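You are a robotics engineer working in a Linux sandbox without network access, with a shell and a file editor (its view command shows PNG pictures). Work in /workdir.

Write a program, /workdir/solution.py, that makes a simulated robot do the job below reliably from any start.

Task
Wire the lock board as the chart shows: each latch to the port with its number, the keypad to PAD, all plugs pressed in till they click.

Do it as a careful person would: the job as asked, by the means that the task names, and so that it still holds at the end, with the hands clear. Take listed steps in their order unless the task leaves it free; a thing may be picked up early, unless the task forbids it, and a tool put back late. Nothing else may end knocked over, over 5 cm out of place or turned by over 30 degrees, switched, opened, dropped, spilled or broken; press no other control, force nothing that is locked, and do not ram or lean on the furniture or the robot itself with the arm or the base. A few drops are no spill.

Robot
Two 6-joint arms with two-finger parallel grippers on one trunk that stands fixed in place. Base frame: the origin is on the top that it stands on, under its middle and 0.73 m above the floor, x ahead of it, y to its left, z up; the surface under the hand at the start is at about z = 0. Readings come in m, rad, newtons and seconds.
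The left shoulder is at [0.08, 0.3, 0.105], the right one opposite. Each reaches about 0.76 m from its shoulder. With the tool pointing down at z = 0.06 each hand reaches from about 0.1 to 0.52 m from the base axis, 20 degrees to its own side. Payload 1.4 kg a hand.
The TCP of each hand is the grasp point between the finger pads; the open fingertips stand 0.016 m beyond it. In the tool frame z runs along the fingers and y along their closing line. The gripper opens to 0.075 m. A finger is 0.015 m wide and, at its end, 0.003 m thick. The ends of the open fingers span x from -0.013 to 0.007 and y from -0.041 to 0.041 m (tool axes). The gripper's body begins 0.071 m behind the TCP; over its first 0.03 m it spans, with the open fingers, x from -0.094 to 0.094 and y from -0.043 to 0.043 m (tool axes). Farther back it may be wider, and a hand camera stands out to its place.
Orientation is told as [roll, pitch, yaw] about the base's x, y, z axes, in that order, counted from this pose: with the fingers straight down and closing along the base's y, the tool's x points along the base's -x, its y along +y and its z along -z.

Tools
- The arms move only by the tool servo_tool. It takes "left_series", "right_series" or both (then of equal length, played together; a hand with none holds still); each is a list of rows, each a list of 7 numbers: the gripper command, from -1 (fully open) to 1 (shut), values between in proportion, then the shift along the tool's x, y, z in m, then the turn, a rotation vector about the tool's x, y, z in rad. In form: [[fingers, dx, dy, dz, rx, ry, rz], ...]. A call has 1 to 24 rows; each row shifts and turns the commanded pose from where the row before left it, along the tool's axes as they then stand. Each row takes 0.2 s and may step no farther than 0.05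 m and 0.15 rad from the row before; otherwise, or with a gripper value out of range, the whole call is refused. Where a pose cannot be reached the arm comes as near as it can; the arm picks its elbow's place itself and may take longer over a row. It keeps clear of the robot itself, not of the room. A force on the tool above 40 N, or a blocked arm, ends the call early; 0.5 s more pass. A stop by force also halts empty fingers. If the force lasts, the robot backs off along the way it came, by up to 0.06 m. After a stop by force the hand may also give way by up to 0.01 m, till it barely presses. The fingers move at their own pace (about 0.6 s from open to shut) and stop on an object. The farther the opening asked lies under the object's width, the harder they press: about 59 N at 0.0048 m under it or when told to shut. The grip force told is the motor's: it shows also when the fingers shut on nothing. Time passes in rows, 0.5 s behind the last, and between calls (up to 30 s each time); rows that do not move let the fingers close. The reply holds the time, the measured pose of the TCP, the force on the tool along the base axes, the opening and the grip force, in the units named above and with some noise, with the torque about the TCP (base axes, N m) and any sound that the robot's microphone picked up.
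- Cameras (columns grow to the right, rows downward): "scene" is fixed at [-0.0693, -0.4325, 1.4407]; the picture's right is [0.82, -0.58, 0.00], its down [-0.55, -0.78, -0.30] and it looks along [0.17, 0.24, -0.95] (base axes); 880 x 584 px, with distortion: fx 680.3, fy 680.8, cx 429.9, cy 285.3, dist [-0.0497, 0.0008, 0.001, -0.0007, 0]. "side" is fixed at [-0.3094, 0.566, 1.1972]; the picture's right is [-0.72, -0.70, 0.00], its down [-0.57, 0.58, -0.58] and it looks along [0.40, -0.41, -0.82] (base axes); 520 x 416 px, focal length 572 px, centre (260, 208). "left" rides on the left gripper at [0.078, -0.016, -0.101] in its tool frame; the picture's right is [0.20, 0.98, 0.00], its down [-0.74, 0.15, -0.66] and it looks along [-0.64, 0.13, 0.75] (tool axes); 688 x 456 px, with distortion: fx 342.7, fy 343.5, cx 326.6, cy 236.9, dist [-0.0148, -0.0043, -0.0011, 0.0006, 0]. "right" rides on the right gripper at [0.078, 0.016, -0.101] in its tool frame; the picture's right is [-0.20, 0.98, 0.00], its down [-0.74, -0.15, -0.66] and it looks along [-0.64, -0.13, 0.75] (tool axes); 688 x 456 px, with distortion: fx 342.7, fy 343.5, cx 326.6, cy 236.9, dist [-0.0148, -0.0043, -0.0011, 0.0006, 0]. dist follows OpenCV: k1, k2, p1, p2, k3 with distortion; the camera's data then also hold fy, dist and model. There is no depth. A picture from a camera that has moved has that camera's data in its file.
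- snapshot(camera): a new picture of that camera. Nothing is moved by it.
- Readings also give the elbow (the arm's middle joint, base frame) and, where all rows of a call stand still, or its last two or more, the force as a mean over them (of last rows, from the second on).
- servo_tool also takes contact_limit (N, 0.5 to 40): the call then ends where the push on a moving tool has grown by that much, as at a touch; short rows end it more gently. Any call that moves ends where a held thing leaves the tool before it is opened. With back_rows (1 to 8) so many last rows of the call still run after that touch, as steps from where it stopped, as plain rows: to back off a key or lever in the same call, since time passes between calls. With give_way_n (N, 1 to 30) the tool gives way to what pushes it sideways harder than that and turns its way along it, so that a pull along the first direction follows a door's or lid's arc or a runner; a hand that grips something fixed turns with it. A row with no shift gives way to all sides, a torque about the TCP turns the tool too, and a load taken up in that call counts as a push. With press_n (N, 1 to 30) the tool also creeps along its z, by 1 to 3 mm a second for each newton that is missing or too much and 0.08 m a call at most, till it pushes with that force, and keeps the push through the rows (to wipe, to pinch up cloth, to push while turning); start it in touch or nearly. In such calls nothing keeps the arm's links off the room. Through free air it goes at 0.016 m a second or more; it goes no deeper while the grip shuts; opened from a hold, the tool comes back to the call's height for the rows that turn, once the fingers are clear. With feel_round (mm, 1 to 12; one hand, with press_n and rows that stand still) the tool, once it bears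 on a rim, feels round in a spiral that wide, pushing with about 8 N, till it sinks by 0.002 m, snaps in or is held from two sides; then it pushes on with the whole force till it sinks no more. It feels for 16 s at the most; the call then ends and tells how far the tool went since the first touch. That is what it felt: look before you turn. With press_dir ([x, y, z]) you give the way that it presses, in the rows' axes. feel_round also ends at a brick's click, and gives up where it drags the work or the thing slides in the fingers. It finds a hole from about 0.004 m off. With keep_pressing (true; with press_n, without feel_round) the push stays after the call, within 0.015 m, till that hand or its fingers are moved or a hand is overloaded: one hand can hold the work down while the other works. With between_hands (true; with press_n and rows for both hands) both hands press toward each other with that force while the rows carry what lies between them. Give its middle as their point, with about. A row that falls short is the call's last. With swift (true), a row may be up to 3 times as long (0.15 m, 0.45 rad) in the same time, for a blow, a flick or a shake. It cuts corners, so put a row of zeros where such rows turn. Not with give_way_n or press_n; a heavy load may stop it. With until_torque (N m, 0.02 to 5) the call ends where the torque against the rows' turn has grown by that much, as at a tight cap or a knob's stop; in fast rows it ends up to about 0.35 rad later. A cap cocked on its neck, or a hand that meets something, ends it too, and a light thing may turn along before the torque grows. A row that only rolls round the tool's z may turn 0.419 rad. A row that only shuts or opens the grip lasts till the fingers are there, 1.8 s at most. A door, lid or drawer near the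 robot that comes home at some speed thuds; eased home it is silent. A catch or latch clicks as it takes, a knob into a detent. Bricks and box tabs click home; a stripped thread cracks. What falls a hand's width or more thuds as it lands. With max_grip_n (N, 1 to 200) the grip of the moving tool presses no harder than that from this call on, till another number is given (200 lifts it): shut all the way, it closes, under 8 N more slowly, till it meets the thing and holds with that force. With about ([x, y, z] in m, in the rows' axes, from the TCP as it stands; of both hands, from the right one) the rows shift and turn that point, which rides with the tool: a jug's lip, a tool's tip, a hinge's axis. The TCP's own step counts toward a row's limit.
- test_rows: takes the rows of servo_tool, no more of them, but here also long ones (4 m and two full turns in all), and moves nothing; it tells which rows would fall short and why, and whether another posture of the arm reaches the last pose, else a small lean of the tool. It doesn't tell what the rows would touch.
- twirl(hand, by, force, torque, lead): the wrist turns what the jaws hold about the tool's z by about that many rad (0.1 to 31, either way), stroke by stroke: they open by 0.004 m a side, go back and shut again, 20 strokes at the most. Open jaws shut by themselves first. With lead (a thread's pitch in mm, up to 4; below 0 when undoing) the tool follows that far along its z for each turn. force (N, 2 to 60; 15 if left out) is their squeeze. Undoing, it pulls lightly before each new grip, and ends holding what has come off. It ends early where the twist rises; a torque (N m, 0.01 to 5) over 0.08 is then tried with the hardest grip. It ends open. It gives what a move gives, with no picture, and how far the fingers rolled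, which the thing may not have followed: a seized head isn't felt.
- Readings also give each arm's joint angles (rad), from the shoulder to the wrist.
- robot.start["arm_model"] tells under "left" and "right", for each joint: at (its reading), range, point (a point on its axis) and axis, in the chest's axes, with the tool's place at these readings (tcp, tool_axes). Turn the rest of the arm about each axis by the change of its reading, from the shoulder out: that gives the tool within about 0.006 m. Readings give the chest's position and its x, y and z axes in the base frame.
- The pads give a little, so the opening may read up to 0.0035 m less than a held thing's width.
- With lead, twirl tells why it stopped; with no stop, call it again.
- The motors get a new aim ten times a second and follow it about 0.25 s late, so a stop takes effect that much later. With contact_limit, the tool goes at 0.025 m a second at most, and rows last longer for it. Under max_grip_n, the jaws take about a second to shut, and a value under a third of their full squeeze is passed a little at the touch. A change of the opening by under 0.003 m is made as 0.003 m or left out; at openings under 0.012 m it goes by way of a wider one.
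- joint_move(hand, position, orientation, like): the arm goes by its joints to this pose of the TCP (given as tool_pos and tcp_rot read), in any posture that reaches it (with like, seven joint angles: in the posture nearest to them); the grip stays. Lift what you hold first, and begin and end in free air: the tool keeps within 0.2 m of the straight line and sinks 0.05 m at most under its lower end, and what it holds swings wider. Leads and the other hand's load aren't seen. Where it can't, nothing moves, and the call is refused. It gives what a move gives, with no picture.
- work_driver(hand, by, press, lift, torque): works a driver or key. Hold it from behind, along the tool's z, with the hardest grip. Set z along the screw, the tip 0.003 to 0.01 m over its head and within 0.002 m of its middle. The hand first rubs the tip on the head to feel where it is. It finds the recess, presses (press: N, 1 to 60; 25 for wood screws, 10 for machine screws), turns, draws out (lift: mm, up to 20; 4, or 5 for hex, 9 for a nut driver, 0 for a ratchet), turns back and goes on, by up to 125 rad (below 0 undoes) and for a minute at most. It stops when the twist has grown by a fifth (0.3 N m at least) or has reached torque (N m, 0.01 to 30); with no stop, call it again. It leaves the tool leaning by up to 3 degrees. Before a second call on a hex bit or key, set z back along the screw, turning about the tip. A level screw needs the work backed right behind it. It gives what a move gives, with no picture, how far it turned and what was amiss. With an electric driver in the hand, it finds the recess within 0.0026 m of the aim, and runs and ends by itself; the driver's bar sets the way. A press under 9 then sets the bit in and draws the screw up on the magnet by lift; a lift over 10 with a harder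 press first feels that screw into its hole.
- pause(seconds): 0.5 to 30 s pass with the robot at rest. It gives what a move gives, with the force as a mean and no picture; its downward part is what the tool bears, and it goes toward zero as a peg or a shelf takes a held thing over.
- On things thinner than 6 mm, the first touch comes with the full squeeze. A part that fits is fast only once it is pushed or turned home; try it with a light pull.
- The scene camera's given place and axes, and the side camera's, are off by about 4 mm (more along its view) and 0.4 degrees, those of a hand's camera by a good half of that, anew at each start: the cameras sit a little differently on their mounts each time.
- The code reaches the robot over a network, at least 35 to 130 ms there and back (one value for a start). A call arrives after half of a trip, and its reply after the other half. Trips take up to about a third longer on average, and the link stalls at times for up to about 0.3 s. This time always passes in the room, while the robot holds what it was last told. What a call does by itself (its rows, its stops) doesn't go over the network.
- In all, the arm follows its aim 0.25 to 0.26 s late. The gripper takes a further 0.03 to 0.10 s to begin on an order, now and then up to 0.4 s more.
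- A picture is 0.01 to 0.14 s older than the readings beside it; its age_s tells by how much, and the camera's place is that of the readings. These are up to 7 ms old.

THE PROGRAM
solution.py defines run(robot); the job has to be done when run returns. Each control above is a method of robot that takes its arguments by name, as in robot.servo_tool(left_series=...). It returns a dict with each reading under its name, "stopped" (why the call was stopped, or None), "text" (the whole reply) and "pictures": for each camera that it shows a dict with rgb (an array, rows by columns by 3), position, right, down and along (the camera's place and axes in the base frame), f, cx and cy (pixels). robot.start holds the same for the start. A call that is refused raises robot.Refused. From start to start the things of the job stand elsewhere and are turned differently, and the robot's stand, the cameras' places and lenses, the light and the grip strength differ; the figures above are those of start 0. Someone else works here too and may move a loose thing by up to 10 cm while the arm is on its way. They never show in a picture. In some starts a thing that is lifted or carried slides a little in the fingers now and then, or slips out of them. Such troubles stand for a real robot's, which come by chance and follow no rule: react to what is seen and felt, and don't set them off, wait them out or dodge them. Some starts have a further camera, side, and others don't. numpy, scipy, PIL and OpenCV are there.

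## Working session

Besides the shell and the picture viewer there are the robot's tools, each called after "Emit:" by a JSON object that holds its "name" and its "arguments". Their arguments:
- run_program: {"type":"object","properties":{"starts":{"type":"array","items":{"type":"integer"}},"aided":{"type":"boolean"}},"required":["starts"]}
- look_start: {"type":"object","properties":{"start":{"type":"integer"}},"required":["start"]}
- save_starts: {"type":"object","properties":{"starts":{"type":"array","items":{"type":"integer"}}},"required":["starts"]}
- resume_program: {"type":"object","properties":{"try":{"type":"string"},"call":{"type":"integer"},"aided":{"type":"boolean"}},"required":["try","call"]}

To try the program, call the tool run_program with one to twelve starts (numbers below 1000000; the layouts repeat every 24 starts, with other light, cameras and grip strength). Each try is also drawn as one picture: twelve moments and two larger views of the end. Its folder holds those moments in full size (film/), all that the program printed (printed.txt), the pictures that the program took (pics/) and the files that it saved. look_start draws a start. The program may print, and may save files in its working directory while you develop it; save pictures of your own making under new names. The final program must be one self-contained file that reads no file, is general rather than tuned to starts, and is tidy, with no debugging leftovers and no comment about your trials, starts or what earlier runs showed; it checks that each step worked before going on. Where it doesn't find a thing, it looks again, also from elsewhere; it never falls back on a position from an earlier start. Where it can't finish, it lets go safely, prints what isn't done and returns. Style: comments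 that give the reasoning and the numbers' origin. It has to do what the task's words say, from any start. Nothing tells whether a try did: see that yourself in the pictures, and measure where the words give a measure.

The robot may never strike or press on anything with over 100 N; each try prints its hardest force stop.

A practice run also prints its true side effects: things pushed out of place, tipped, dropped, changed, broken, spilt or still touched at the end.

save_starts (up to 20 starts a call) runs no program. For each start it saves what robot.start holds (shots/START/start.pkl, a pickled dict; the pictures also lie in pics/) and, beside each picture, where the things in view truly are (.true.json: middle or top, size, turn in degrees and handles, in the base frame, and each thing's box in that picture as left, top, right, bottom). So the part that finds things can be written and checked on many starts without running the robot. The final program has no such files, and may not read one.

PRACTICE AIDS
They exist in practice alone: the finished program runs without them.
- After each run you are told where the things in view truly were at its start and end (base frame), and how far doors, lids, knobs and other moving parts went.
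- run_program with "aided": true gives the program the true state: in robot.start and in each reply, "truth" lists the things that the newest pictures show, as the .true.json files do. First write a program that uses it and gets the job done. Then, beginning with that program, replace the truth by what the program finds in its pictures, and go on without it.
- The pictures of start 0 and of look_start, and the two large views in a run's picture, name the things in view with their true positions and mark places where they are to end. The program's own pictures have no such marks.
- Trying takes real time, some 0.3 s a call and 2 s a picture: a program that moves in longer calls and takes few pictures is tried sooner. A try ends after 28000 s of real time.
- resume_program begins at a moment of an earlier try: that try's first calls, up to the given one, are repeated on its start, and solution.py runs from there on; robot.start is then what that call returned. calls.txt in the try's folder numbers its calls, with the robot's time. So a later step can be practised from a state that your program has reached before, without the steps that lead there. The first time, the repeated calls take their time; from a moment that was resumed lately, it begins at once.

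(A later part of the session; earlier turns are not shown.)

```bash
cd /workdir; cat src/30_plug.py src/33_cord.py src/35_fingers.py
```

```text
# ---------------------------------------------------------------------------
# Plugs in pictures
# ---------------------------------------------------------------------------
# A pose is a pair (axes, place). A plug's own axes: z toward its nose, y across its wider side,
# origin in the middle of its body.

CORNERS = np.array([[a, b, c] for a in (-1, 1) for b in (-1, 1) for c in (-1, 1)], float)


def ring(radius, z):
    a = np.arange(12) * np.pi / 6
    return np.c_[radius * np.cos(a), radius * np.sin(a), np.full(12, z)]


class PlugShape:
    """Body, strain relief, the cord's first bit and the nose as convex parts; sizes in mm."""

    def __init__(self, half, rounding, sleeve, nose):
        self.half, rounding, sleeve, nose = (np.array(v) / 1000 for v in (half, rounding, sleeve, nose))
        end = self.half[2]
        self.tip = end + nose[2]
        bulges = [b / norm(b) for b in (CORNERS[1:] + 1)]
        self.body = np.vstack([CORNERS * (self.half - rounding * (1 - b)) for b in bulges])
        self.sleeve = np.vstack([ring(sleeve[0], -end), ring(sleeve[1], -end - sleeve[3])])
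        self.cord = np.vstack([ring(sleeve[2], -end - sleeve[3]), ring(sleeve[2], -end - sleeve[3] - 0.005)])
        self.nose = CORNERS * [nose[0], nose[1], nose[2] / 2] + [0, 0, end + nose[2] / 2]


SHAPE = {"red": PlugShape((7.0, 7.5, 13.0), 1.7, (4.3, 2.5, 1.75, 9.4), (2.4, 2.4, 9)),
         "blue": PlugShape((7.0, 7.5, 13.0), 1.7, (4.3, 2.5, 1.75, 9.4), (4, 6, 12))}
# Blur and glare let a plug's colour end this many pixels inside its outline, give or take.
SHRINK = 0.35, 0.2


def lying(x, y, yaw, z):
    """Pose of a plug that lies flat with its nose toward the heading `yaw`."""
    nose = heading(yaw)
    return np.array([UP, np.cross(nose, UP), nose]).T, np.array([x, y, z])


def placed(points, pose):
    return points @ pose[0].T + pose[1]


def outline_of(view, points, pose):
    return hull(view.project(placed(points, pose)))


def outline_points(view, shape, pose):
    """The plug's own points that draw its coloured outline, one a pixel, and their normals."""
    parts = shape.body, shape.sleeve, shape.cord
    pixels = [view.project(placed(part, pose)) for part in parts]
    order = [cv2.convexHull(p.astype(np.float32), returnPoints=False)[:, 0] for p in pixels]
    nose = outline_of(view, shape.nose, pose)
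    points, normals = [], []
    for k, part in enumerate(parts):
        corners = pixels[k][order[k]]
        edge = np.roll(corners, -1, 0) - corners
        length = np.linalg.norm(edge, axis=1) + 1e-9
        s = np.arange(0, min(length.sum(), 400))
        i = np.searchsorted(np.cumsum(length), s)
        share = ((s - np.cumsum(length)[i]) / length[i] + 1)[:, None]
        at, normal = corners[i] + share * edge[i], np.c_[edge[i, 1], -edge[i, 0]] / length[i, None]
        keep = np.min([outside(pixels[j][order[j]], at + 1.5 * normal) for j in range(3) if j != k], 0) > 0.4
        keep &= np.min([outside(pixels[j][order[j]], at) for j in range(3) if j != k], 0) > 0.4
        # Near the nose its face may or may not show, and the cord goes on beyond its first bit.
        point = part[order[k]][i] * (1 - share) + part[np.roll(order[k], -1)][i] * share
        keep &= point[:, 2] > shape.cord[:, 2].min() + 1e-4
        if pose[0][:, 2] @ (view.t - pose[1]) > shape.half[2]:
            keep &= outside(nose, at) > 1.5
        points.append(point[keep])
        normals.append(normal[keep])
    return np.vstack(points), np.vstack(normals)


def colour_edges(view, kind, pixels, normals, reach):
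    """How far along the normals the colour ends, within `reach`, and where it clearly does."""
    steps = np.arange(-reach - 2.5, reach + 2.6, 0.5)
    at = (pixels[:, None] + normals[:, None] * steps[:, None]).astype(np.float32)
    rgb = cv2.remap(view.balanced(), at, None, cv2.INTER_LINEAR, borderMode=cv2.BORDER_REPLICATE)
    smooth = (rgb[:, :-2] + rgb[:, 1:-1] + rgb[:, 2:]) / 3
    inner, outer = smooth[:, :-8], smooth[:, 8:]
    share = colour_share(inner, kind)
    ends = (colour_share(outer, kind) < 0.2) & ((share > 0.3) | (share > 0.08) & (outer.sum(2) > 2 * inner.sum(2)))
    level = np.log(rgb + 8)
    steep = np.linalg.norm(level[:, 3:-7] - level[:, 7:-3], axis=2) * ends
    n, i = np.arange(len(pixels)), steep.argmax(1)
    inner, outer = inner[n, i], outer[n, i]
    # The area under the blurred step tells where a sharp one would stand; blur mixes light,
    # which is the grey level to the power 2.2.
    contrast = inner ** 2.2 - outer ** 2.2
    across = rgb[n[:, None], i[:, None] + np.arange(1, 10)] ** 2.2 - outer[:, None] ** 2.2
    area = np.clip((across * contrast[:, None]).sum(2) / ((contrast ** 2).sum(1)[:, None] + 1), -0.2, 1.2).sum(1)
    offset = steps[i + 1] - 0.25 + 0.5 * area
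    return offset, (steep[n, i] > 0.12) & (np.linalg.norm(inner - outer, axis=1) > 10) & (np.abs(offset) < reach + 0.5)


def plug_edges(view, kind, pose, reach):
    """Outline points, the pixels where they are seen and their normals; and how many were sought."""
    points, normals = outline_points(view, SHAPE[kind], pose)
    pixels = view.project(placed(points, pose))
    free = view.free_at(pixels) & view.free_at(pixels - 2 * normals)
    if not free.any():
        return points[:0], pixels[:0], normals[:0], 0
    points, pixels, normals = points[free], pixels[free], normals[free]
    offset, found = colour_edges(view, kind, pixels, normals, reach)
    return points[found], (pixels + normals * offset[:, None])[found], normals[found], len(points)


def fit_plug(view, kind, pose_of, x0, spread, start=None, also=lambda pose: []):
    """Fit pose_of(x) to the plug's outline; `also` adds misfits in units of their noise.

    Also gives the share of the outline that agrees.
    """
    x = np.r_[x0 if start is None else start, SHRINK[0]]
    for reach in (4, 2.5, 1.5):
        points, pixels, normals, sought = plug_edges(view, kind, pose_of(x[:-1]), reach)
        if len(points) < 12:
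            return x[:-1], 0.0

        def off_edges(x):
            return ((view.project(placed(points, pose_of(x[:-1]))) - pixels) * normals).sum(1) - x[-1]

        # Neighbouring points err alike, so it takes nine of them to make one measurement.
        scale = 0.3 * reach
        x = robust_fit(lambda x: np.r_[off_edges(x), np.repeat(also(pose_of(x[:-1])), 9) * scale],
                       np.r_[x0, SHRINK[0]], np.r_[spread, SHRINK[1]] / 3, scale, x, 3)
    return x[:-1], np.exp(-0.5 * (off_edges(x) / 0.7) ** 2).sum() / sought


def cover(view, kind, axes, places):
    """For many poses at once: coloured less uncoloured area under the plug, in square pixels."""
    half, mask = SHAPE[kind].half, view.colour(kind)
    to_camera = np.einsum("nij,ni->nj", axes, view.t - places)
    far = np.linalg.norm(to_camera, axis=1, keepdims=True)
    to_camera /= far
    grid = np.array([[1, a, b] for a in (-0.75, -0.25, 0.25, 0.75) for b in (-0.75, -0.25, 0.25, 0.75)])
    points, areas = [], []
    for k in range(3):                          # the three faces that are turned to the camera
        points.append(np.roll(grid, k, 1) * half * np.where(np.arange(3) == k, np.sign(to_camera), 1)[:, None])
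        areas.append(np.abs(to_camera[:, k:k + 1]) * np.full(16, half.prod() / half[k] / 4))
    # Strain relief and cord count double, the nose against the colour: they tell the ends apart.
    z = np.array([-16, -19, -22, -26, -30, 17, 20]) / 1000
    area = 2 * np.array([22, 19, 16, 13, 13, -8, -8]) * 1e-6
    end_on = np.abs(to_camera[:, 2:])
    side_on = np.sqrt(1 - end_on ** 2)
    points.append(np.broadcast_to(z[:, None] * UP, (len(axes), len(z), 3)))
    areas.append(area * side_on * ((np.abs(z) - half[2]) * side_on > half[0] * end_on))
    world = np.concatenate(points, 1) @ axes.transpose(0, 2, 1) + places[:, None]
    return (view.sample(mask, world) * np.hstack(areas)).sum(1) * (view.f / far[:, 0]) ** 2


class Held:
    """A plug between the pads: its place in the tool frame, and its nose's angle from the fingers'
    direction toward the camera's side. `across` tells that the pads span its wider side."""

    def __init__(self, kind, across, place, angle):
        self.kind, self.across, self.place, self.angle = kind, across, np.array(place, float), angle
        self.pose = rot_y(angle) @ rot_z(0 if across else np.pi / 2), self.place
        self.tip = placed(SHAPE[kind].tip * UP, self.pose)

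    def at(self, place, angle):
        return Held(self.kind, self.across, place, angle)


def fit_held(view, guess, shift, turn):
    """The plug within that shift and turn of the guess, and the fit's quality; the view is in tool axes."""
    def pose_of(x):
        return guess.at(x[:3], x[3]).pose

    x0, steps = np.r_[guess.place * [1, 0, 1], guess.angle], np.linspace(-1, 1, 11)
    grid = x0 + np.array([[a * shift, 0, b * shift, c * turn] for c in steps for a in steps for b in steps])
    axes = Rotation.from_euler("y", grid[:, 3]).as_matrix()
    score = cover(view, guess.kind, axes, grid[:, :3]).reshape(len(steps), -1)
    starts = grid.reshape(len(steps), -1, 4)
    x, quality = max((fit_plug(view, guess.kind, pose_of, x0, [shift, 0.0006, shift, turn], start[k])
                      for start, k in zip(starts, score.argmax(1))), key=lambda fit: fit[1])
    return guess.at(x[:3], x[3]), quality


def attitudes():
    """Axes for every way a plug may stand, nose down first; its body is all but square."""
    return np.array([rot_z(2 * np.pi * k / n) @ rot_y(np.pi - np.radians(tilt)) @ rot_z(np.radians(roll))
                     for tilt, n in ((0, 1), (18, 6), (36, 12), (54, 16), (72, 20), (90, 24), (112, 16))
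                     for k in range(n) for roll in (0, 30, 60)])


ATTITUDES = attitudes()
FLAT = np.array([lying(0, 0, yaw, 0)[0] for yaw in np.arange(32) * np.pi / 16])


class Plug:
    """A plug as seen: its pose, the share of its outline that agreed, and the level of the ground under it."""

    def __init__(self, kind, pose, quality=1.0, ground=0.0):
        self.kind, self.axes, self.place, self.quality, self.ground = kind, pose[0], pose[1], quality, ground
        self.pose, self.nose = pose, pose[0][:, 2]
        self.flat = abs(self.nose[2]) < 0.15


def lowest(kind, pose):
    return placed(np.vstack([SHAPE[kind].body, SHAPE[kind].nose]), pose)[:, 2].min()


def refine_plug(view, kind, pose, flat, ground):
    """The plug near a guessed pose. One that lies flat can only turn about the vertical."""
    ray = pose[1] - view.t
    far = norm(ray)
    frame = np.linalg.svd(ray[None])[2].T

    def pose_of(x):
        return rot(x[3:]) @ pose[0], pose[1] + frame @ x[:3]

    # Most plugs rest on the ground; the plate adds 3 mm to the bench.
    lean = 0.03 if flat else 0.7
    x, quality = fit_plug(view, kind, pose_of, np.zeros(6), [0.1 * far, 0.02, 0.02, lean, lean, 0.7],
                          also=lambda pose: [(lowest(kind, pose) - ground - 0.001) / 0.003])
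    # A plug that is largely hidden fits too easily.
    shown = view.shows(placed(np.vstack([SHAPE[kind].body, SHAPE[kind].sleeve]), pose_of(x))).mean()
    return Plug(kind, pose_of(x), quality * min(1.0, shown / 0.85), ground)


def either_side(view, plug):
    """The plug as it is or rolled by a quarter, whichever fits better; its sides differ by 1 mm only."""
    fits = [refine_plug(view, plug.kind, (plug.axes @ rot_z(roll), plug.place), plug.flat, plug.ground)
            for roll in (0, np.pi / 2)]
    return max(fits, key=lambda fit: fit.quality + 0.02 * (fit is fits[0]))


def stands(view, plug):
    """Whether an upright plug's colour fills its place, and it is not raised by the 6 mm of its click."""
    def pose_of(x):
        return plug.axes @ rot_z(x[0]), plug.place + x[1] * UP

    x, quality = fit_plug(view, plug.kind, pose_of, np.zeros(2), [0.3, 0.012])
    core = np.array([CORNERS * SHAPE[plug.kind].half * [a, a, b] for a in (0.1, 0.5) for b in (0.2, 0.6)])
    filled = view.sample(view.colour(plug.kind), placed(core, plug.pose)).mean()
    # A cord of the other colour may cross it; then its outline has to make up for that.
    return filled > -0.2 and x[1] < 0.0035 if quality > 0.45 else filled > 0.55


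def are_mates(a, b):
    """Whether two plugs lie as those of an untouched lead do: level, parallel, 48 mm side by side."""
    between = b.place - a.place
    return (a.flat and b.flat and a.nose @ b.nose > 0.97 and abs(norm(between) - 0.048) < 0.006
            and abs(between @ a.nose) < 0.007)


def plug_at(view, kind, place, ground):
    """The plug that best explains the coloured patch round the line of sight to `place`."""
    shifts = np.array([[a, b] for a in (-1, 0, 1) for b in (-1, 0, 1)]) @ view.R[:, :2].T * 0.003
    best = None
    for axes in (FLAT, ATTITUDES):
        score = cover(view, kind, np.repeat(axes, 9, 0), place + np.tile(shifts, (len(axes), 1))).reshape(-1, 9)
        left = score.max(1)
        for _ in range(1 if axes is FLAT else 4):
            k = left.argmax()
            plug = refine_plug(view, kind, (axes[k], place + shifts[score[k].argmax()]), axes is FLAT, ground)
            # Lying flat is by far the likeliest, so another attitude must fit clearly better.
            if best is None or plug.quality > best.quality + 0.05 * best.flat:
                best = plug
            left[axes[:, :, 2] @ axes[k, :, 2] > 0.93] = -np.inf
        if best.quality > 0.82:
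            break
    return either_side(view, best)


def plugs_in(view, kind, wanted, ground_at, height):
    """The plugs in a picture, sought where the colour is as thick as one at about that height over the ground."""
    depth = cv2.distanceTransform((view.colour(kind) > 0.2).astype(np.uint8), cv2.DIST_L2, 5)
    rows, cols = np.nonzero((depth >= cv2.dilate(depth, np.ones((7, 7)))) & (depth > 2.5))
    tried, found = [], []
    for k in np.argsort(-depth[rows, cols]):
        ray = view.rays([cols[k], rows[k]])[0]
        ground = ground_at(view.t + ray * (TOP + height - view.t[2]) / min(ray[2], -1e-6))
        far = (ground + height - view.t[2]) / min(ray[2], -1e-6)
        place = view.t + far * ray
        # A body is 5 to 10 mm from its middle to its outline, a cord 2 mm.
        if (ray[2] > -0.3 or not 0.0045 < depth[rows[k], cols[k]] * far / view.f < 0.015 or not wanted(place)
                or any(norm(place - other) < 0.012 for other in tried)):
            continue
        tried.append(place)
        plug = plug_at(view, kind, place, ground)
        if plug.quality > 0.4:
            found.append(plug)
    found.sort(key=lambda plug: -plug.quality)
    return [plug for k, plug in enumerate(found) if all(norm(plug.place - o.place) > 0.012 for o in found[:k])]
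# ---------------------------------------------------------------------------
# Cords in pictures
# ---------------------------------------------------------------------------

CORD_STEP = 0.006
CORD_STEPS = 49                     # give or take 3: a cord measures 0.3 m from sleeve to sleeve
CORD_ARCH = 0.18                    # so it arches no higher than this


def cord_end(plug):
    return plug.place + SHAPE[plug.kind].sleeve[:, 2].min() * plug.nose


def cord_misfit(view, kind, plate):
    """What speaks against a cord at given points: 0 on its colour, 3 well off it, 0.6 if they are hidden."""
    # Over the green board a thin cord is washed out, but still a ridge of its hue.
    level = np.log(view.balanced() + 7)
    hue = level[..., 0 if kind == "red" else 2] - level[..., 1]
    ridge = (hue > 0.08) & (cv2.morphologyEx(hue, cv2.MORPH_TOPHAT, np.ones((9, 9))) > 0.35)
    off = cv2.distanceTransform(np.uint8(~ridge & (view.colour(kind) < -0.5)), cv2.DIST_L2, 5)
    high = np.minimum(cv2.GaussianBlur(off, (0, 0), 0.8) ** 2 / 4, 3) - 0.6
    high *= cv2.erode(view.free, np.ones((5, 5)))
    low = high.copy()
    for x, y, a, b in (BOARD_BOX, KEYPAD_BOX, *LATCH_BOX.values()):
        top = view.project(plate.point(x + a * CORNERS[:, 0], y + b * CORNERS[:, 1]))
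        cv2.fillConvexPoly(low, np.round(hull(top)).astype(np.int32), 0.0)
    return lambda points: 0.6 + np.where(points[..., 2] < TOP, view.sample(low, points), view.sample(high, points))


def cord_beams(misfits, plug):
    """Follow the cord from `plug` through space by a beam search over its bends.

    Gives after each step the best paths, their last directions and their costs.
    """
    bends = np.vstack([np.zeros((1, 2))] + [ring(size, 0)[::skip, :2] for size, skip in ((0.13, 2), (0.3, 1), (0.5, 2))])
    paths, ways, costs = cord_end(plug)[None, None], -plug.nose[None], np.zeros(1)
    while True:
        yield paths, ways, costs
        across = np.cross(ways, np.eye(3)[np.abs(ways).argmin(1)])
        across /= np.linalg.norm(across, axis=1, keepdims=True)
        ways = ways[:, None] + bends @ np.stack([across, np.cross(ways, across)], 1)
        ways /= np.linalg.norm(ways, axis=2, keepdims=True)
        points = paths[:, -1:] + CORD_STEP * ways
        astray = points[..., 2] - np.clip(points[..., 2], -0.002, CORD_ARCH)
        costs = costs[:, None] + (bends ** 2).sum(1) / 0.1 + (astray / 0.003) ** 2
        costs += sum(misfit(points) for misfit in misfits) * 2 / len(misfits)
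        # Of paths that end alike only the best is kept, so that the beam stays broad.
        order = np.argsort(costs, axis=None)[:12000]
        cells = np.round(np.dstack([points / 0.003, ways / 0.4]).reshape(-1, 6)[order]) @ 997.0 ** np.arange(-1, 5)
        i, j = np.unravel_index(order[np.sort(np.unique(cells, return_index=True)[1])[:1500]], costs.shape)
        paths, ways, costs = np.hstack([paths[i], points[i, j, None]]), ways[i, j], costs[i, j]


def trace_cord(views, plate, plug, ends):
    """The likeliest course of the cord from `plug`, and for each of `ends` the misfit a step if it leads there.

    A search may lose its cord where another one crosses, so one comes to meet it from each end.
    """
    misfits = [cord_misfit(view, plug.kind, plate) for view in views]
    out, scores = list(itertools.islice(cord_beams(misfits, plug), CORD_STEPS + 1)), []
    for end in ends:
        back, least = list(itertools.islice(cord_beams(misfits, end), 36)), np.inf
        for step in (20, 30, 40, CORD_STEPS):
            paths, ways, costs = out[step - 3]
            for other, against, more in back[CORD_STEPS - step:CORD_STEPS - step + 7:2]:
                joint = cdist(np.c_[paths[:, -1] / 0.004, 2.2 * ways], np.c_[other[:, -1] / 0.004, -2.2 * against], "sqeuclidean")
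                least = min(least, (joint + costs[:, None] + more).min())
        scores.append(least / CORD_STEPS)
    return out[-1][0][0], scores
# ---------------------------------------------------------------------------
# The fingers in the hand's own picture
# ---------------------------------------------------------------------------

# A finger's cross-sections (z, x from, x to, y from, y to; y from its pad), fitted to its outline.
FINGER = np.array([[14.2, -5.5, 6.4, 0.0, 2.9],
                   [-12.9, -29.4, 6.7, 0.8, 7.5],
                   [-61.8, -62.4, 7.0, 4.3, 27.8]]) / 1000


def finger_parts(opening):
    return [np.array([[x, s * (opening / 2 + y), z]
                      for z, *xs, y0, y1 in FINGER[k:k + 2] for x in xs for y in (y0, y1)])
            for s in (1, -1) for k in (0, 1)]


def camera_mount(hand):
    """The hand camera's nominal axes and place in the tool frame, from the robot's data."""
    s = SIDE[hand]
    along = np.array([-0.6428, 0.1332 * s, 0.7544])
    right = np.array([0.2029 * s, 0.9792, 0.0])
    along /= norm(along)
    right -= along * (right @ along)
    right /= norm(right)
    return np.array([right, np.cross(along, right), along]).T, np.array([0.0782, -0.0162 * s, -0.1013])


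def finger_outlines(view, mount, opening):
    return [hull(view.project(part, mount)) for part in finger_parts(opening)]


def measure_mount(view, mount, opening):
    """The camera's true place on the hand, from the dark fingers' outline; None if unclear."""
    grey = cv2.GaussianBlur(view.rgb.astype(np.float32).max(2), (0, 0), 0.6)
    R, place = mount
    for reach in (14, 5, 2):
        outlines = finger_outlines(view, (R, place), opening)
        points, normals = (np.vstack(a) for a in zip(*(along_outline(o, 2.0, 1.0) for o in outlines)))
        # The model is good for the fingers' front halves, which lie above the picture's lower third.
        keep = (np.min([outside(o, points + normals) for o in outlines], 0) > 0.5) & (points[:, 1] < 290)
        steps = np.arange(-reach - 3, reach + 3.1, 0.5)
        edges = []
        for point, normal, v in zip(points[keep], normals[keep], profiles(grey, points[keep], normals[keep], steps)):
            rise = np.where(v[:-4] < 85, np.log(v[4:] + 5) - np.log(v[:-4] + 5), 0)
            i = rise[3:-4].argmax() + 5
            if v[i + 5] > 1.6 * v[i - 5] + 10:
                dark = 1 - np.clip((v[i - 4:i + 5] - v[i - 5]) / (v[i + 5] - v[i - 5]), 0, 1)
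                edges.append(point + normal * (steps[i - 4] - 0.25 + 0.5 * dark.sum()))
        if len(edges) < 100:
            return None

        def misfit(place):
            return np.min([outside(o, np.array(edges)) for o in finger_outlines(view, (R, place), opening)], 0)

        place = robust_fit(misfit, mount[1], [0.003] * 3, 0.25 * reach, place)
    return place if np.median(np.abs(misfit(place))) < 0.6 else None
```

```bash
cd /workdir; cat src/40_arm.py src/50_room.py
```

```text
# ---------------------------------------------------------------------------
# An arm that learns where it truly is
# ---------------------------------------------------------------------------

# How far each joint trails its command while it moves (rad), and how stiff it is (N m / rad);
# both fitted to the joints' readings against their commands.
FRICTION = np.array([0.0045, 0.012, 0.0, 0.007, 0.010, 0.008, 0.008])
STIFFNESS = np.array([80, 80, np.inf, 80, 20, 20, 20])
# The unknowns between readings and truth, with their spread: six joint offsets, the give of
# shoulder and elbow with reach, the plate's place, and a small rest (shift, turn) that holds
# only near the pose where it was seen.
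ERROR_SPREAD = np.array([0.03, 0.02, 0.02, 0.04, 0.04, 0.05, 0.03, 0.03, 0.012, 0.012, 0.001,
                         0.001, 0.001, 0.001, 0.005, 0.005, 0.005])
LOCAL = slice(11, 17)
FULL_OPENING = 0.075


class Setback(Exception):
    """A step did not work out; the job goes on from what is then seen."""


class Arm:
    def __init__(self, robot, hand):
        self.robot, self.hand = robot, hand
        self.mount = camera_mount(hand)
        self.error, self.cov = np.zeros(len(ERROR_SPREAD)), np.diag(ERROR_SPREAD ** 2)
        self.grip = -1.0
        self.heard = ""
        self.q = None
        self.read(robot.start)
        self.command = self.q                   # the joint angles last commanded
        picture = robot.start["pictures"][hand]
        place = measure_mount(View(picture), self.mount, self.opening)
        if place is not None:
            self.mount = self.mount[0], place
        self.open_view = self.masked(picture)   # what the open fingers leave free of the picture

    # -- where the hand is

    def read(self, reply):
        h = self.hand
        R = Rotation.from_euler("xyz", reply[h + "_tcp_rot"]).as_matrix() @ TOOL_DOWN
        # The pose is read more finely than the joints.
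        q = inverse(h, np.array(reply[h + "_tool_pos"]), R)
        coarse = np.array(reply[h + "_joint angles"])
        q = q if q is not None and np.abs(q - coarse).max() < 0.02 else coarse
        if self.q is not None:
            kept = np.ones(len(self.error))
            kept[LOCAL] = np.exp(-norm(q - self.q) / 0.6)
            self.error *= kept
            self.cov = self.cov * np.outer(kept, kept) + np.diag((1 - kept ** 2) * ERROR_SPREAD ** 2)
        self.q = q
        self.opening = reply[h + "_grip_width"]
        self.span = self.opening + reply[h + "_grasp_force"] / 59000     # the pads give by 1 mm for 59 N
        self.heard += str(reply.get("heard", ""))
        self.reply = reply
        return reply

    def true_pose(self, q, error=None):
        error = self.error if error is None else error
        _, _, (shoulder, elbow, _, wrist) = forward(self.hand, q)
        offset = np.array([*error[:2], 0.0, *error[2:6]])
        offset[1] += error[6] * (np.hypot(*(wrist - shoulder)[:2]) - 0.3)
        offset[3] += error[7] * (np.hypot(*(wrist - elbow)[:2]) - 0.25)
        p, R, _ = forward(self.hand, q + offset)
        return p + error[8:11] + error[11:14], rot(error[14:17]) @ R

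    @property
    def pose(self):
        return self.true_pose(self.q)

    def at(self, point):
        """Where a point that rides with the tool is."""
        p, R = self.pose
        return p + R @ point

    def joints_for(self, p, R, rounds=3):
        """The readings at which the tool truly has this pose; None if the arm is too short."""
        aim_p, aim_R = p, R
        for _ in range(rounds):
            q = inverse(self.hand, aim_p, aim_R)
            if q is None:
                return None
            got_p, got_R = self.true_pose(q)
            aim_p, aim_R = aim_p + p - got_p, R @ got_R.T @ aim_R
        return inverse(self.hand, aim_p, aim_R)

    def camera_pose(self, error=None):
        p, R = self.true_pose(self.q, error)
        return R @ self.mount[0], p + R @ self.mount[1]

    def filtered(self, misfit, noise, loose):
        """The error and its covariance after a measurement; misfits beyond `loose` fade out."""
        x, prior = self.error.copy(), np.linalg.inv(self.cov)
        for scale in (8 * loose, 4 * loose, 2 * loose, loose, loose):
            e, J = misfit(x), slope(misfit, x, 1e-4)
            w = 1 / (noise ** 2 * (1 + (e / scale) ** 2) ** 2)
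            information = prior + J.T @ (J * w[:, None])
            x -= np.linalg.solve(information, J.T @ (w * e) + prior @ (x - self.error))
        return x, np.linalg.inv(information)

    def picture(self):
        return self.masked(self.robot.snapshot(camera=self.hand)["pictures"][self.hand])

    def masked(self, picture):
        view = View(picture).seen_from(self.camera_pose())
        for polygon in finger_outlines(view, self.mount, self.opening):
            cv2.fillConvexPoly(view.free, np.round(polygon).astype(np.int32), 0.0)
        view.free[355:] = 0                     # the gripper's rails fill the picture's foot
        return view

    def sight_plate(self, view, plate):
        """Correct the arm's error by the plate's landmarks; gives how many of them agree."""
        def centre(error):
            p, R = self.true_pose(self.q, error)
            return p + R[:, 2] * max(p[2], 0.0)

        if view.shows([plate.point(x, y) for x, y, _, _ in MARKS]).sum() < 3:
            return 0
        J = slope(centre, self.error, 1e-4)
        doubt = 1000 * np.sqrt(np.trace(J @ self.cov @ J.T))
        error, cov, agree = self.error, self.cov, 0
        if doubt > 8:
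            seen, _ = search_plate([view], plate.origin, (0.07, 0.07), plate.yaw + np.radians(np.arange(-10, 11, 2)))
            points, pixels = seen.marks_in(view, 9.0)
            points = plate.point(*seen.local(points).T)
        else:
            points, pixels = plate.marks_in(view, 3 * doubt + 3)
        for final in (False, True):
            if len(points) < 3:
                agree = 0
                break

            def misfit(x):
                return (view.project(points, self.camera_pose(x)) - pixels).ravel()

            error, cov = self.filtered(misfit, 0.3, 1.5)
            agree = int((np.linalg.norm(misfit(error).reshape(-1, 2), axis=1) < 1.2).sum())
            if not final:
                view.R, view.t = self.camera_pose(error)
                points, pixels = plate.marks_in(view, 2.4)
        if agree >= (3 if doubt <= 8 else 7):
            self.error, self.cov = error, cov
        else:
            agree = 0
        view.R, view.t = self.camera_pose()
        return agree

    # -- moving

    def send(self, joints, **options):
        """Command these joint angles in turn, in rows within the servo's limits."""
        rows = []
        last_p, last_R, _ = forward(self.hand, self.command)
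        for q in np.clip(joints, Q_LOW + 0.002, Q_HIGH - 0.002):
            p, R, _ = forward(self.hand, q)
            turn = rot_vector(last_R.T @ R)
            n = int(max(norm(p - last_p) / 0.049, norm(turn) / 0.148)) + 1
            rows += [[float(v) for v in (self.grip, *(last_R @ rot(turn * k / n)).T @ (p - last_p) / n, *turn / n)]
                     for k in range(n)]
            last_p, last_R, self.command = p, R, q
        for i in range(0, len(rows), 24):
            try:
                reply = self.read(self.robot.servo_tool(**{self.hand + "_series": rows[i:i + 24]}, **options))
                stopped, short = reply["stopped"], "out of reach" in reply["text"]
            except self.robot.Refused as why:
                stopped, short = why, False
            if stopped or short:
                missed = norm(self.command - self.q) > 0.1 or i + 24 < len(rows)
                self.rebase()
                if stopped or missed:
                    raise Setback(f"the {self.hand} arm was stopped: {stopped or 'out of reach'}")

    def rebase(self):
        """Make the commanded pose known again, by a joint move to where the arm is."""
        self.command = np.clip(self.q, Q_LOW + 0.01, Q_HIGH - 0.01)
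        p, R, _ = forward(self.hand, self.command)
        angles = Rotation.from_matrix(R @ TOOL_DOWN).as_euler("xyz")
        self.read(self.robot.joint_move(hand=self.hand, position=p.tolist(), orientation=angles.tolist(),
                                        like=self.command.tolist()))

    def open_to(self, width):
        """The fingers' opening from the next move on; 0 shuts them."""
        self.grip = 1 - 2 * width / FULL_OPENING

    def wait(self, rows=1, **options):
        self.send([self.command] * rows, **options)

    def check_reach(self, joints):
        if min(map(joint_margin, joints)) < -0.05:
            raise Setback(f"the {self.hand} arm does not reach")

    def through(self, joints, **options):
        """Follow joint waypoints, each joint led by its friction so that it arrives."""
        self.check_reach(joints)
        commands, last, lead = [], self.q, np.clip(self.command - self.q, -2.5 * FRICTION, 2.5 * FRICTION)
        for q in joints:
            way, moving = np.sign(q - last), np.abs(q - last) > 0.0012
            # A joint that already pulls the right way keeps the lead that it has shown to need.
            lead = np.where(moving, way * np.where(way * lead > 0.7 * FRICTION, way * lead, FRICTION), lead)
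            last = np.where(moving, q, last)
            commands.append(q + lead)
        self.send(commands, **options)

    def move(self, *poses, step=0.03, **options):
        """Go in straight lines through `poses`, by `step` in a row at most."""
        joints, (last_p, last_R) = [], self.pose
        for p, R in poses:
            turn = rot_vector(R @ last_R.T)
            n = int(max(norm(p - last_p) / step, norm(turn) / 0.125)) + 1
            joints += [self.joints_for(last_p + (p - last_p) * k / n, rot(turn * k / n) @ last_R)
                       for k in range(1, n + 1)]
            last_p, last_R = p, R
        self.through(joints, **options)

    def settle(self, pose, point, tolerance, tries):
        """Nudge the joints until the tool's `point` is within the tolerance of its aim."""
        for _ in range(tries):
            if norm((pose[0] + pose[1] @ point - self.at(point)) * [1, 1, 0.6]) < tolerance:
                break
            self.move(pose)

    def spring(self, q, point, force):
        """How far beyond `q` the soft joints have to be commanded for `point` to push with `force`."""
        def place(q):
            p, R, _ = forward(self.hand, q)
            return p + R @ point

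        return force @ slope(place, q, 1e-4) / STIFFNESS

    def bear(self, poses, point, force, rows=2):
        """Go through poses at which `point` pushes with `force`."""
        joints = [self.joints_for(*pose) for pose in poses]
        self.check_reach(joints)
        lead = self.spring(joints[-1], point, force) + FRICTION * np.tanh((joints[-1] - self.q) / 0.002)
        self.ramp([q + lead for q in joints], [rows] * len(joints))

    def ramp(self, stops, rows):
        self.send([q for a, b, n in zip([self.command, *stops], stops, rows) for q in np.linspace(a, b, n + 1)[1:]])

    def land(self, q, descent, point):
        """Lift `point` and stand it down with 3.5 N about where the joint angles `q` put it.

        `descent` is the joints' way for the last 14 mm down. Every joint comes from the same side
        each time, from beyond its play of 0.01 rad, so the point misses by the same each time.
        """
        way = np.where(descent < 0, -1, 1) * (FRICTION > 0)
        lead, run_up = way * FRICTION, way * np.maximum(np.abs(descent), 0.015)
        over = q - 0.3 * descent + lead
        self.ramp([self.q - 0.7 * descent - lead, q - run_up - lead, over, over, q + 0.2 * descent + lead,
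                   q + 0.2 * descent + lead + self.spring(q, point, -3.5 * UP)], [2, 2, 3, 1, 2, 1])
# ---------------------------------------------------------------------------
# What the hand has to keep clear of
# ---------------------------------------------------------------------------

def finger_balls():
    """One finger as balls (x, y, z, radius), with its pad in the plane y = 0."""
    balls = []
    for z in np.array([12.7, 6, -1, -8, -16, -27, -40, -55]) / 1000:
        x0, x1, y0, y1 = (np.interp(-z, -FINGER[:, 0], FINGER[:, k]) for k in range(1, 5))
        r = (y1 - y0) / 2
        balls += [[x, y0 + r, z, r] for x in np.linspace(x0 + r, x1 - r, int((x1 - x0) / 0.011) + 2)]
    return np.array(balls)


FINGER_BALLS = finger_balls()
# The gripper's body, its motor and the camera, in tool axes, from the robot's data and pictures.
BODY_BALLS = np.array([[x, y, -0.086, 0.016] for x in (-0.08, -0.055, -0.03, -0.003) for y in (-0.029, 0, 0.029)]
                      + [[-0.044, 0, -0.13, 0.04], [0.085, 0.012, -0.108, 0.026], [0.085, -0.012, -0.108, 0.026]])
# The camera pole and the arms' feet and columns, as wide as test_rows keeps the hand off them.
TRUNK_BALLS = np.array([[0, 0, 0.01, 0.065]] + [[0, 0, z, 0.03] for z in np.arange(0.06, 0.5, 0.04)]
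                       + [[0.06, s * y, z, r] for s in (1, -1) for y, z, r in (
                           (0.3, 0.105, 0.066), (0.3, 0.05, 0.058), (0.23, 0, 0.058), (0.3, 0, 0.058), (0.37, 0, 0.058))])
HANG = np.array([-0.04, 0.0, -0.04])      # where a held lead's cord turns downward from the leaning hand
CHART_LEAN, CHART_FOOT, CHART_WIDTH = np.radians(30), 128.0, 410.0
# Boxes on the plate and beside it, with the level of their tops (mm over the bench). The keypad
# counts as 5 mm higher, for its keys; the last one is the neighbour's station.
BOXES = np.array([(0, 0, 2000, 2000, 0), (*PLATE_BOX, 3), (*BOARD_BOX, 18), (*KEYPAD_BOX, 23)]
                 + [(*box, 18) for box in LATCH_BOX.values()]
                 + [(x, 207 * np.sign(y), 9, 5, 18) for x, y in LATCH.values()] + [(0, 1470, 2000, 1000, 110)], float)


def arm_balls(arm, q, opening):
    """Hand and links as balls in the base frame. The farther from the fingertips, the less well
    their place is known, so they grow by 6 % of that distance."""
    finger = FINGER_BALLS + [0, opening / 2, 0, 0]
    hand = np.vstack([finger, finger * [1, -1, 1, 1], BODY_BALLS])
    hand[:, 3] += 0.06 * np.maximum(0.0127 - hand[:, 2], 0)
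    p, R = arm.true_pose(q)
    hand[:, :3] = hand[:, :3] @ R.T + p
    shoulder, elbow, pitch, yaw = forward(arm.hand, q)[2]
    links = np.vstack([np.linspace(shoulder, elbow, 5)[3:], np.linspace(elbow, pitch, 5)[1:], yaw])
    return np.vstack([hand, np.c_[links, np.full(len(links), 0.055)]])


def thinned(hand, joints):
    """Of closely spaced waypoints, those that make one servo row each."""
    poses = [forward(hand, q)[:2] for q in joints]
    kept, (last_p, last_R) = [], poses[0]
    for q, pose, (p, R) in zip(joints[1:], poses[1:], poses[2:]):
        if norm(p - last_p) > 0.043 or norm(rot_vector(last_R.T @ R)) > 0.14:
            kept.append(q)
            last_p, last_R = pose
    return kept + [joints[-1]]


def plug_balls(plug):
    return np.array([[*(plug.place + z * plug.nose), r]
                     for z, r in ((0.016, 0.003), (0.006, 0.008), (-0.006, 0.008), (-0.019, 0.004))])


def find_chart(view, plate):
    """The chart's span along the plate's y (mm), from its two green columns; else all it could take."""
    z, y = np.mgrid[30:200:5.0, -450:451:5.0]
    rgb = view.sample(view.balanced(), plate.point(CHART_FOOT + 15 + z * np.tan(CHART_LEAN), y, z - 1000 * TOP))
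    green = np.mean((rgb[..., 1] - rgb[..., 0]) / (rgb[..., 1] + 10) > 0.25, 0)
    middles = np.arange(-150, 151, 5)
    score = [min(green[np.abs(y[0] - middle - side) < 45].mean() for side in (-135, 135)) for middle in middles]
    middle, doubt = (middles[np.argmax(score)], 20) if max(score) > 0.25 else (0, 110)
    return middle - CHART_WIDTH / 2 - doubt, middle + CHART_WIDTH / 2 + doubt


class Room:
    def __init__(self, plate, arms):
        self.plate, self.arms = plate, arms
        self.chart = -315.0, 315.0
        self.seated = {}                        # the plugs that have clicked, by socket
        self.loose = []                         # the other plugs, as last seen
        self.failed = []                        # tool poses at which the step in hand went wrong

    def on_bench(self, place):
        """Whether a place belongs to this work: within the arms' reach, off chart and neighbour."""
        x, y, _ = self.plate.local(place)
        return (min(norm(place - arm_base(hand)) for hand in SIDE) < 0.66 and place[0] > 0 and y < 470
                and not (x > CHART_FOOT + 25 and self.chart[0] + 20 < y < self.chart[1] - 20))

    def ground_at(self, place):
        """The level on which a plug there would rest: that of a box if it is well over one, else the bench's."""
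        inside = np.all(np.abs(self.plate.local(place)[:2] - BOXES[:, :2]) < BOXES[:, 2:4] - 4, axis=1)
        return TOP if BOXES[inside, 4].max(initial=0) > 10 else 0.0

    def obstacles(self, arm, target=None, now=False):
        """Balls for the trunk, all plugs but `target`, and the other arm: as it is now, or parked."""
        other = self.arms["left" if arm.hand == "right" else "right"]
        limb = arm_balls(other, other.q if now else self.rest(other), FULL_OPENING)[2 * len(FINGER_BALLS) - 10:]
        balls = [TRUNK_BALLS, limb + [0, 0, 0, 0.02]]
        for plug in [*self.seated.values(), *self.loose]:
            if target is None or norm(plug.place - target.place) > 0.013:
                balls.append(plug_balls(plug))
        return np.vstack(balls)

    def gap(self, arm, q, opening, obstacles):
        """The least distance between the arm at these joint angles and the room."""
        balls = arm_balls(arm, q, opening)
        x, y, z = self.plate.local(balls[:, :3]).T[:, :, None] + np.array([0, 0, 1000 * TOP])[:, None, None]
        beyond = np.array([np.abs(x - BOXES[:, 0]) - BOXES[:, 2], np.abs(y - BOXES[:, 1]) - BOXES[:, 3], z - BOXES[:, 4]])
        boxes = np.linalg.norm(np.maximum(beyond, 0), axis=0) + np.minimum(beyond.max(0), 0)
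        before = (CHART_FOOT - x) * np.cos(CHART_LEAN) + z * np.sin(CHART_LEAN)
        chart = np.max([before, self.chart[0] - y, y - self.chart[1]], 0)
        others = cdist(balls[:, :3], obstacles[:, :3]) - obstacles[:, 3]
        return (np.hstack([boxes / 1000, chart / 1000, others]).min(1) - balls[:, 3]).min()

    def strain(self, arm, poses, opening, obstacles):
        """A cost that grows near the joints' ends, the room and poses that failed; inf if it can't be."""
        joints = [arm.joints_for(*pose, rounds=1) for pose in poses]
        margin = min(map(joint_margin, joints))
        if margin < 0.03:
            return np.inf
        gap = min(self.gap(arm, q, opening, obstacles) for q in joints)
        alike = sum(np.exp(-(norm(p - poses[0][0]) / 0.05) ** 2 - 2 * (3 - np.trace(R.T @ poses[0][1])))
                    for p, R in self.failed)
        return np.inf if gap < -0.001 else 0.15 / margin + np.exp(-gap / 0.004) + 3 * alike

    def route(self, arm, goal, height):
        """Joint waypoints to `goal` and the least gap along them.

        They lie on a line in joint space, but the shoulder leans back as far as it takes to
        pass at `height` and clear of things.
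        """
        obstacles = self.obstacles(arm, now=True)
        ends = [arm.true_pose(q)[0] for q in (arm.q, goal)]
        length = norm(ends[1] - ends[0]) + 0.04 * np.abs(goal - arm.q)[4:].max()
        n = int(max(length / 0.012, norm(goal - arm.q) / 0.05)) + 1
        joints, least = [], np.inf
        for share in np.arange(1, n) / n:
            line = arm.q + (goal - arm.q) * share
            level = min(height, ends[0][2] + 1.5 * length * share, ends[1][2] + 1.5 * length * (1 - share))
            leaning = [q for q in line - np.outer(np.arange(0, 0.8, 0.025), np.eye(7)[1]) if outreach(q) > 0.08]
            q = next((q for q in leaning if (arm.true_pose(q)[0][2] >= level or q is leaning[-1])
                      and self.gap(arm, q, arm.opening, obstacles) > 0.008), line)
            if q is line:
                least = min(least, self.gap(arm, line, arm.opening, obstacles))
            joints.append(q)
        return thinned(arm.hand, [arm.q, *joints, goal]), least

    @staticmethod
    def raised(arm, height):
        """Joint angles with the TCP straight over its place; the hand leans outward as far as that takes."""
        p, R = arm.pose
        axis = np.cross(p - arm_base(arm.hand), UP)
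        options = [arm.joints_for(np.r_[p[:2], max(p[2], height)], rot(lean * axis / norm(axis)) @ R)
                   for lean in np.arange(0, 0.9, 0.1)]
        return next((q for q in options if joint_margin(q) > 0), arm.q)

    def rest(self, arm):
        """Joint angles with the arm drawn in, high, and turned 80 degrees away from the plate."""
        x, y, _ = self.plate.origin - arm_base(arm.hand)
        away = np.arctan2(y, x) + SIDE[arm.hand] * np.radians(80)
        return inverse(arm.hand, arm_base(arm.hand) + 0.24 * heading(away) + 0.11 * UP,
                       tool_axes(away + np.pi, np.radians(-35)))

    def viewpoint(self, arm, points, earlier=()):
        """Cost, pose and line of sight for a look at the points, unlike the `earlier` lines of sight."""
        # The line of sight through the middle of the picture's upper half, clear of the fingers.
        sight = np.array([-0.39, 0.08 * SIDE[arm.hand], 0.917])
        target = (np.min(points, 0) + np.max(points, 0)) / 2
        obstacles, best = self.obstacles(arm), (np.inf, None, None)
        for facing, tilt, far in itertools.product(range(0, 360, 30), range(-30, 46, 15), (0.25, 0.3, 0.35)):
            R = tool_axes(np.radians(facing), np.radians(tilt))
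            ray = R @ sight
            camera = target - far * ray
            p = camera - R @ arm.mount[1]
            q = inverse(arm.hand, p, R)
            if joint_margin(q) > 0:
                # Best from near by and from above, but with the fingers over the arching cords.
                hidden = 1 - arm.open_view.seen_from((R @ arm.mount[0], camera)).shows(points).mean()
                cost = (8 * far + 4 * (1 + ray[2]) + 6 * hidden + 30 * max(0.16 - p[2], 0) + 0.6 * norm(q - arm.q)
                        + sum(4 * np.exp(-norm(ray - other) / 0.3) for other in earlier))
                if cost < best[0]:
                    cost += self.strain(arm, [(p, R)], FULL_OPENING, obstacles)
                    best = min(best, (cost, (p, R), ray), key=first)
        return best

    def open_ground(self):
        """Places on bench, plate and board, and how far each is from edges, chart, plugs and wired cords."""
        x, y = (a.reshape(-1, 1) for a in np.mgrid[-260:90:20, -330:331:20])
        beyond = np.array([np.abs(x - BOXES[2:, 0]) - BOXES[2:, 2], np.abs(y - BOXES[2:, 1]) - BOXES[2:, 3]])
        edges = np.linalg.norm(np.maximum(beyond, 0), axis=0) + np.minimum(beyond.max(0), 0)
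        on_board = edges[:, 0] < 0
        edges[:, 0] = np.abs(edges[:, 0])
        # The hand needs 30 mm more room before the chart than a finger does.
        chart = np.max([CHART_FOOT - x, self.chart[0] - y, y - self.chart[1]], 0) - 30
        places = self.plate.point(x[:, 0], y[:, 0], np.where(on_board, 0, -16))
        taken = [plug.place for plug in [*self.seated.values(), *self.loose]] + [
            place for _, a, b in WIRING if a in self.seated and b in self.seated
            for place in np.linspace(self.seated[a].place, self.seated[b].place, 6)]
        return places, np.hstack([edges / 1000, chart / 1000, cdist(places, np.reshape(taken, (-1, 3))) - 0.01]).min(1)

    def detour(self, start, by, goal):
        """How much longer a cord gets on seated plugs that it may catch, if its end goes to `goal` by way of `by`."""
        swept = np.float32([start, by, goal])[:, :2].copy()
        return max([norm(plug.place - start) + norm(goal - plug.place) - norm(goal - start) for plug in self.seated.values()
                    if cv2.pointPolygonTest(swept, plug.place[:2].tolist(), True) > -0.03], default=0.0)

    def hanging(self, arm, place, levels):
        """Joint angles that hang a held lead over `place` from each of the levels; None if there are none.

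        The hand has to lean outward to get so high. It rolls so that the cord leaves it sideways.
        """
        x, y, _ = place - arm_base(arm.hand)
        obstacles, options = self.obstacles(arm), []
        for lean, roll in itertools.product(np.radians(range(45, 91, 5)), (1.7, -1.7)):
            R = tool_axes(np.arctan2(y, x) + np.pi, -lean) @ rot_z(roll)
            poses = [(np.r_[(place - R @ HANG)[:2], level], R) for level in levels]
            cost = self.strain(arm, poses, 0.015, obstacles)
            if cost < np.inf:
                joints = [arm.joints_for(*pose) for pose in poses]
                options.append((cost + 2 * lean + 0.3 * norm(joints[0] - arm.q), joints))
        return min(options, key=first)[1] if options else None
```

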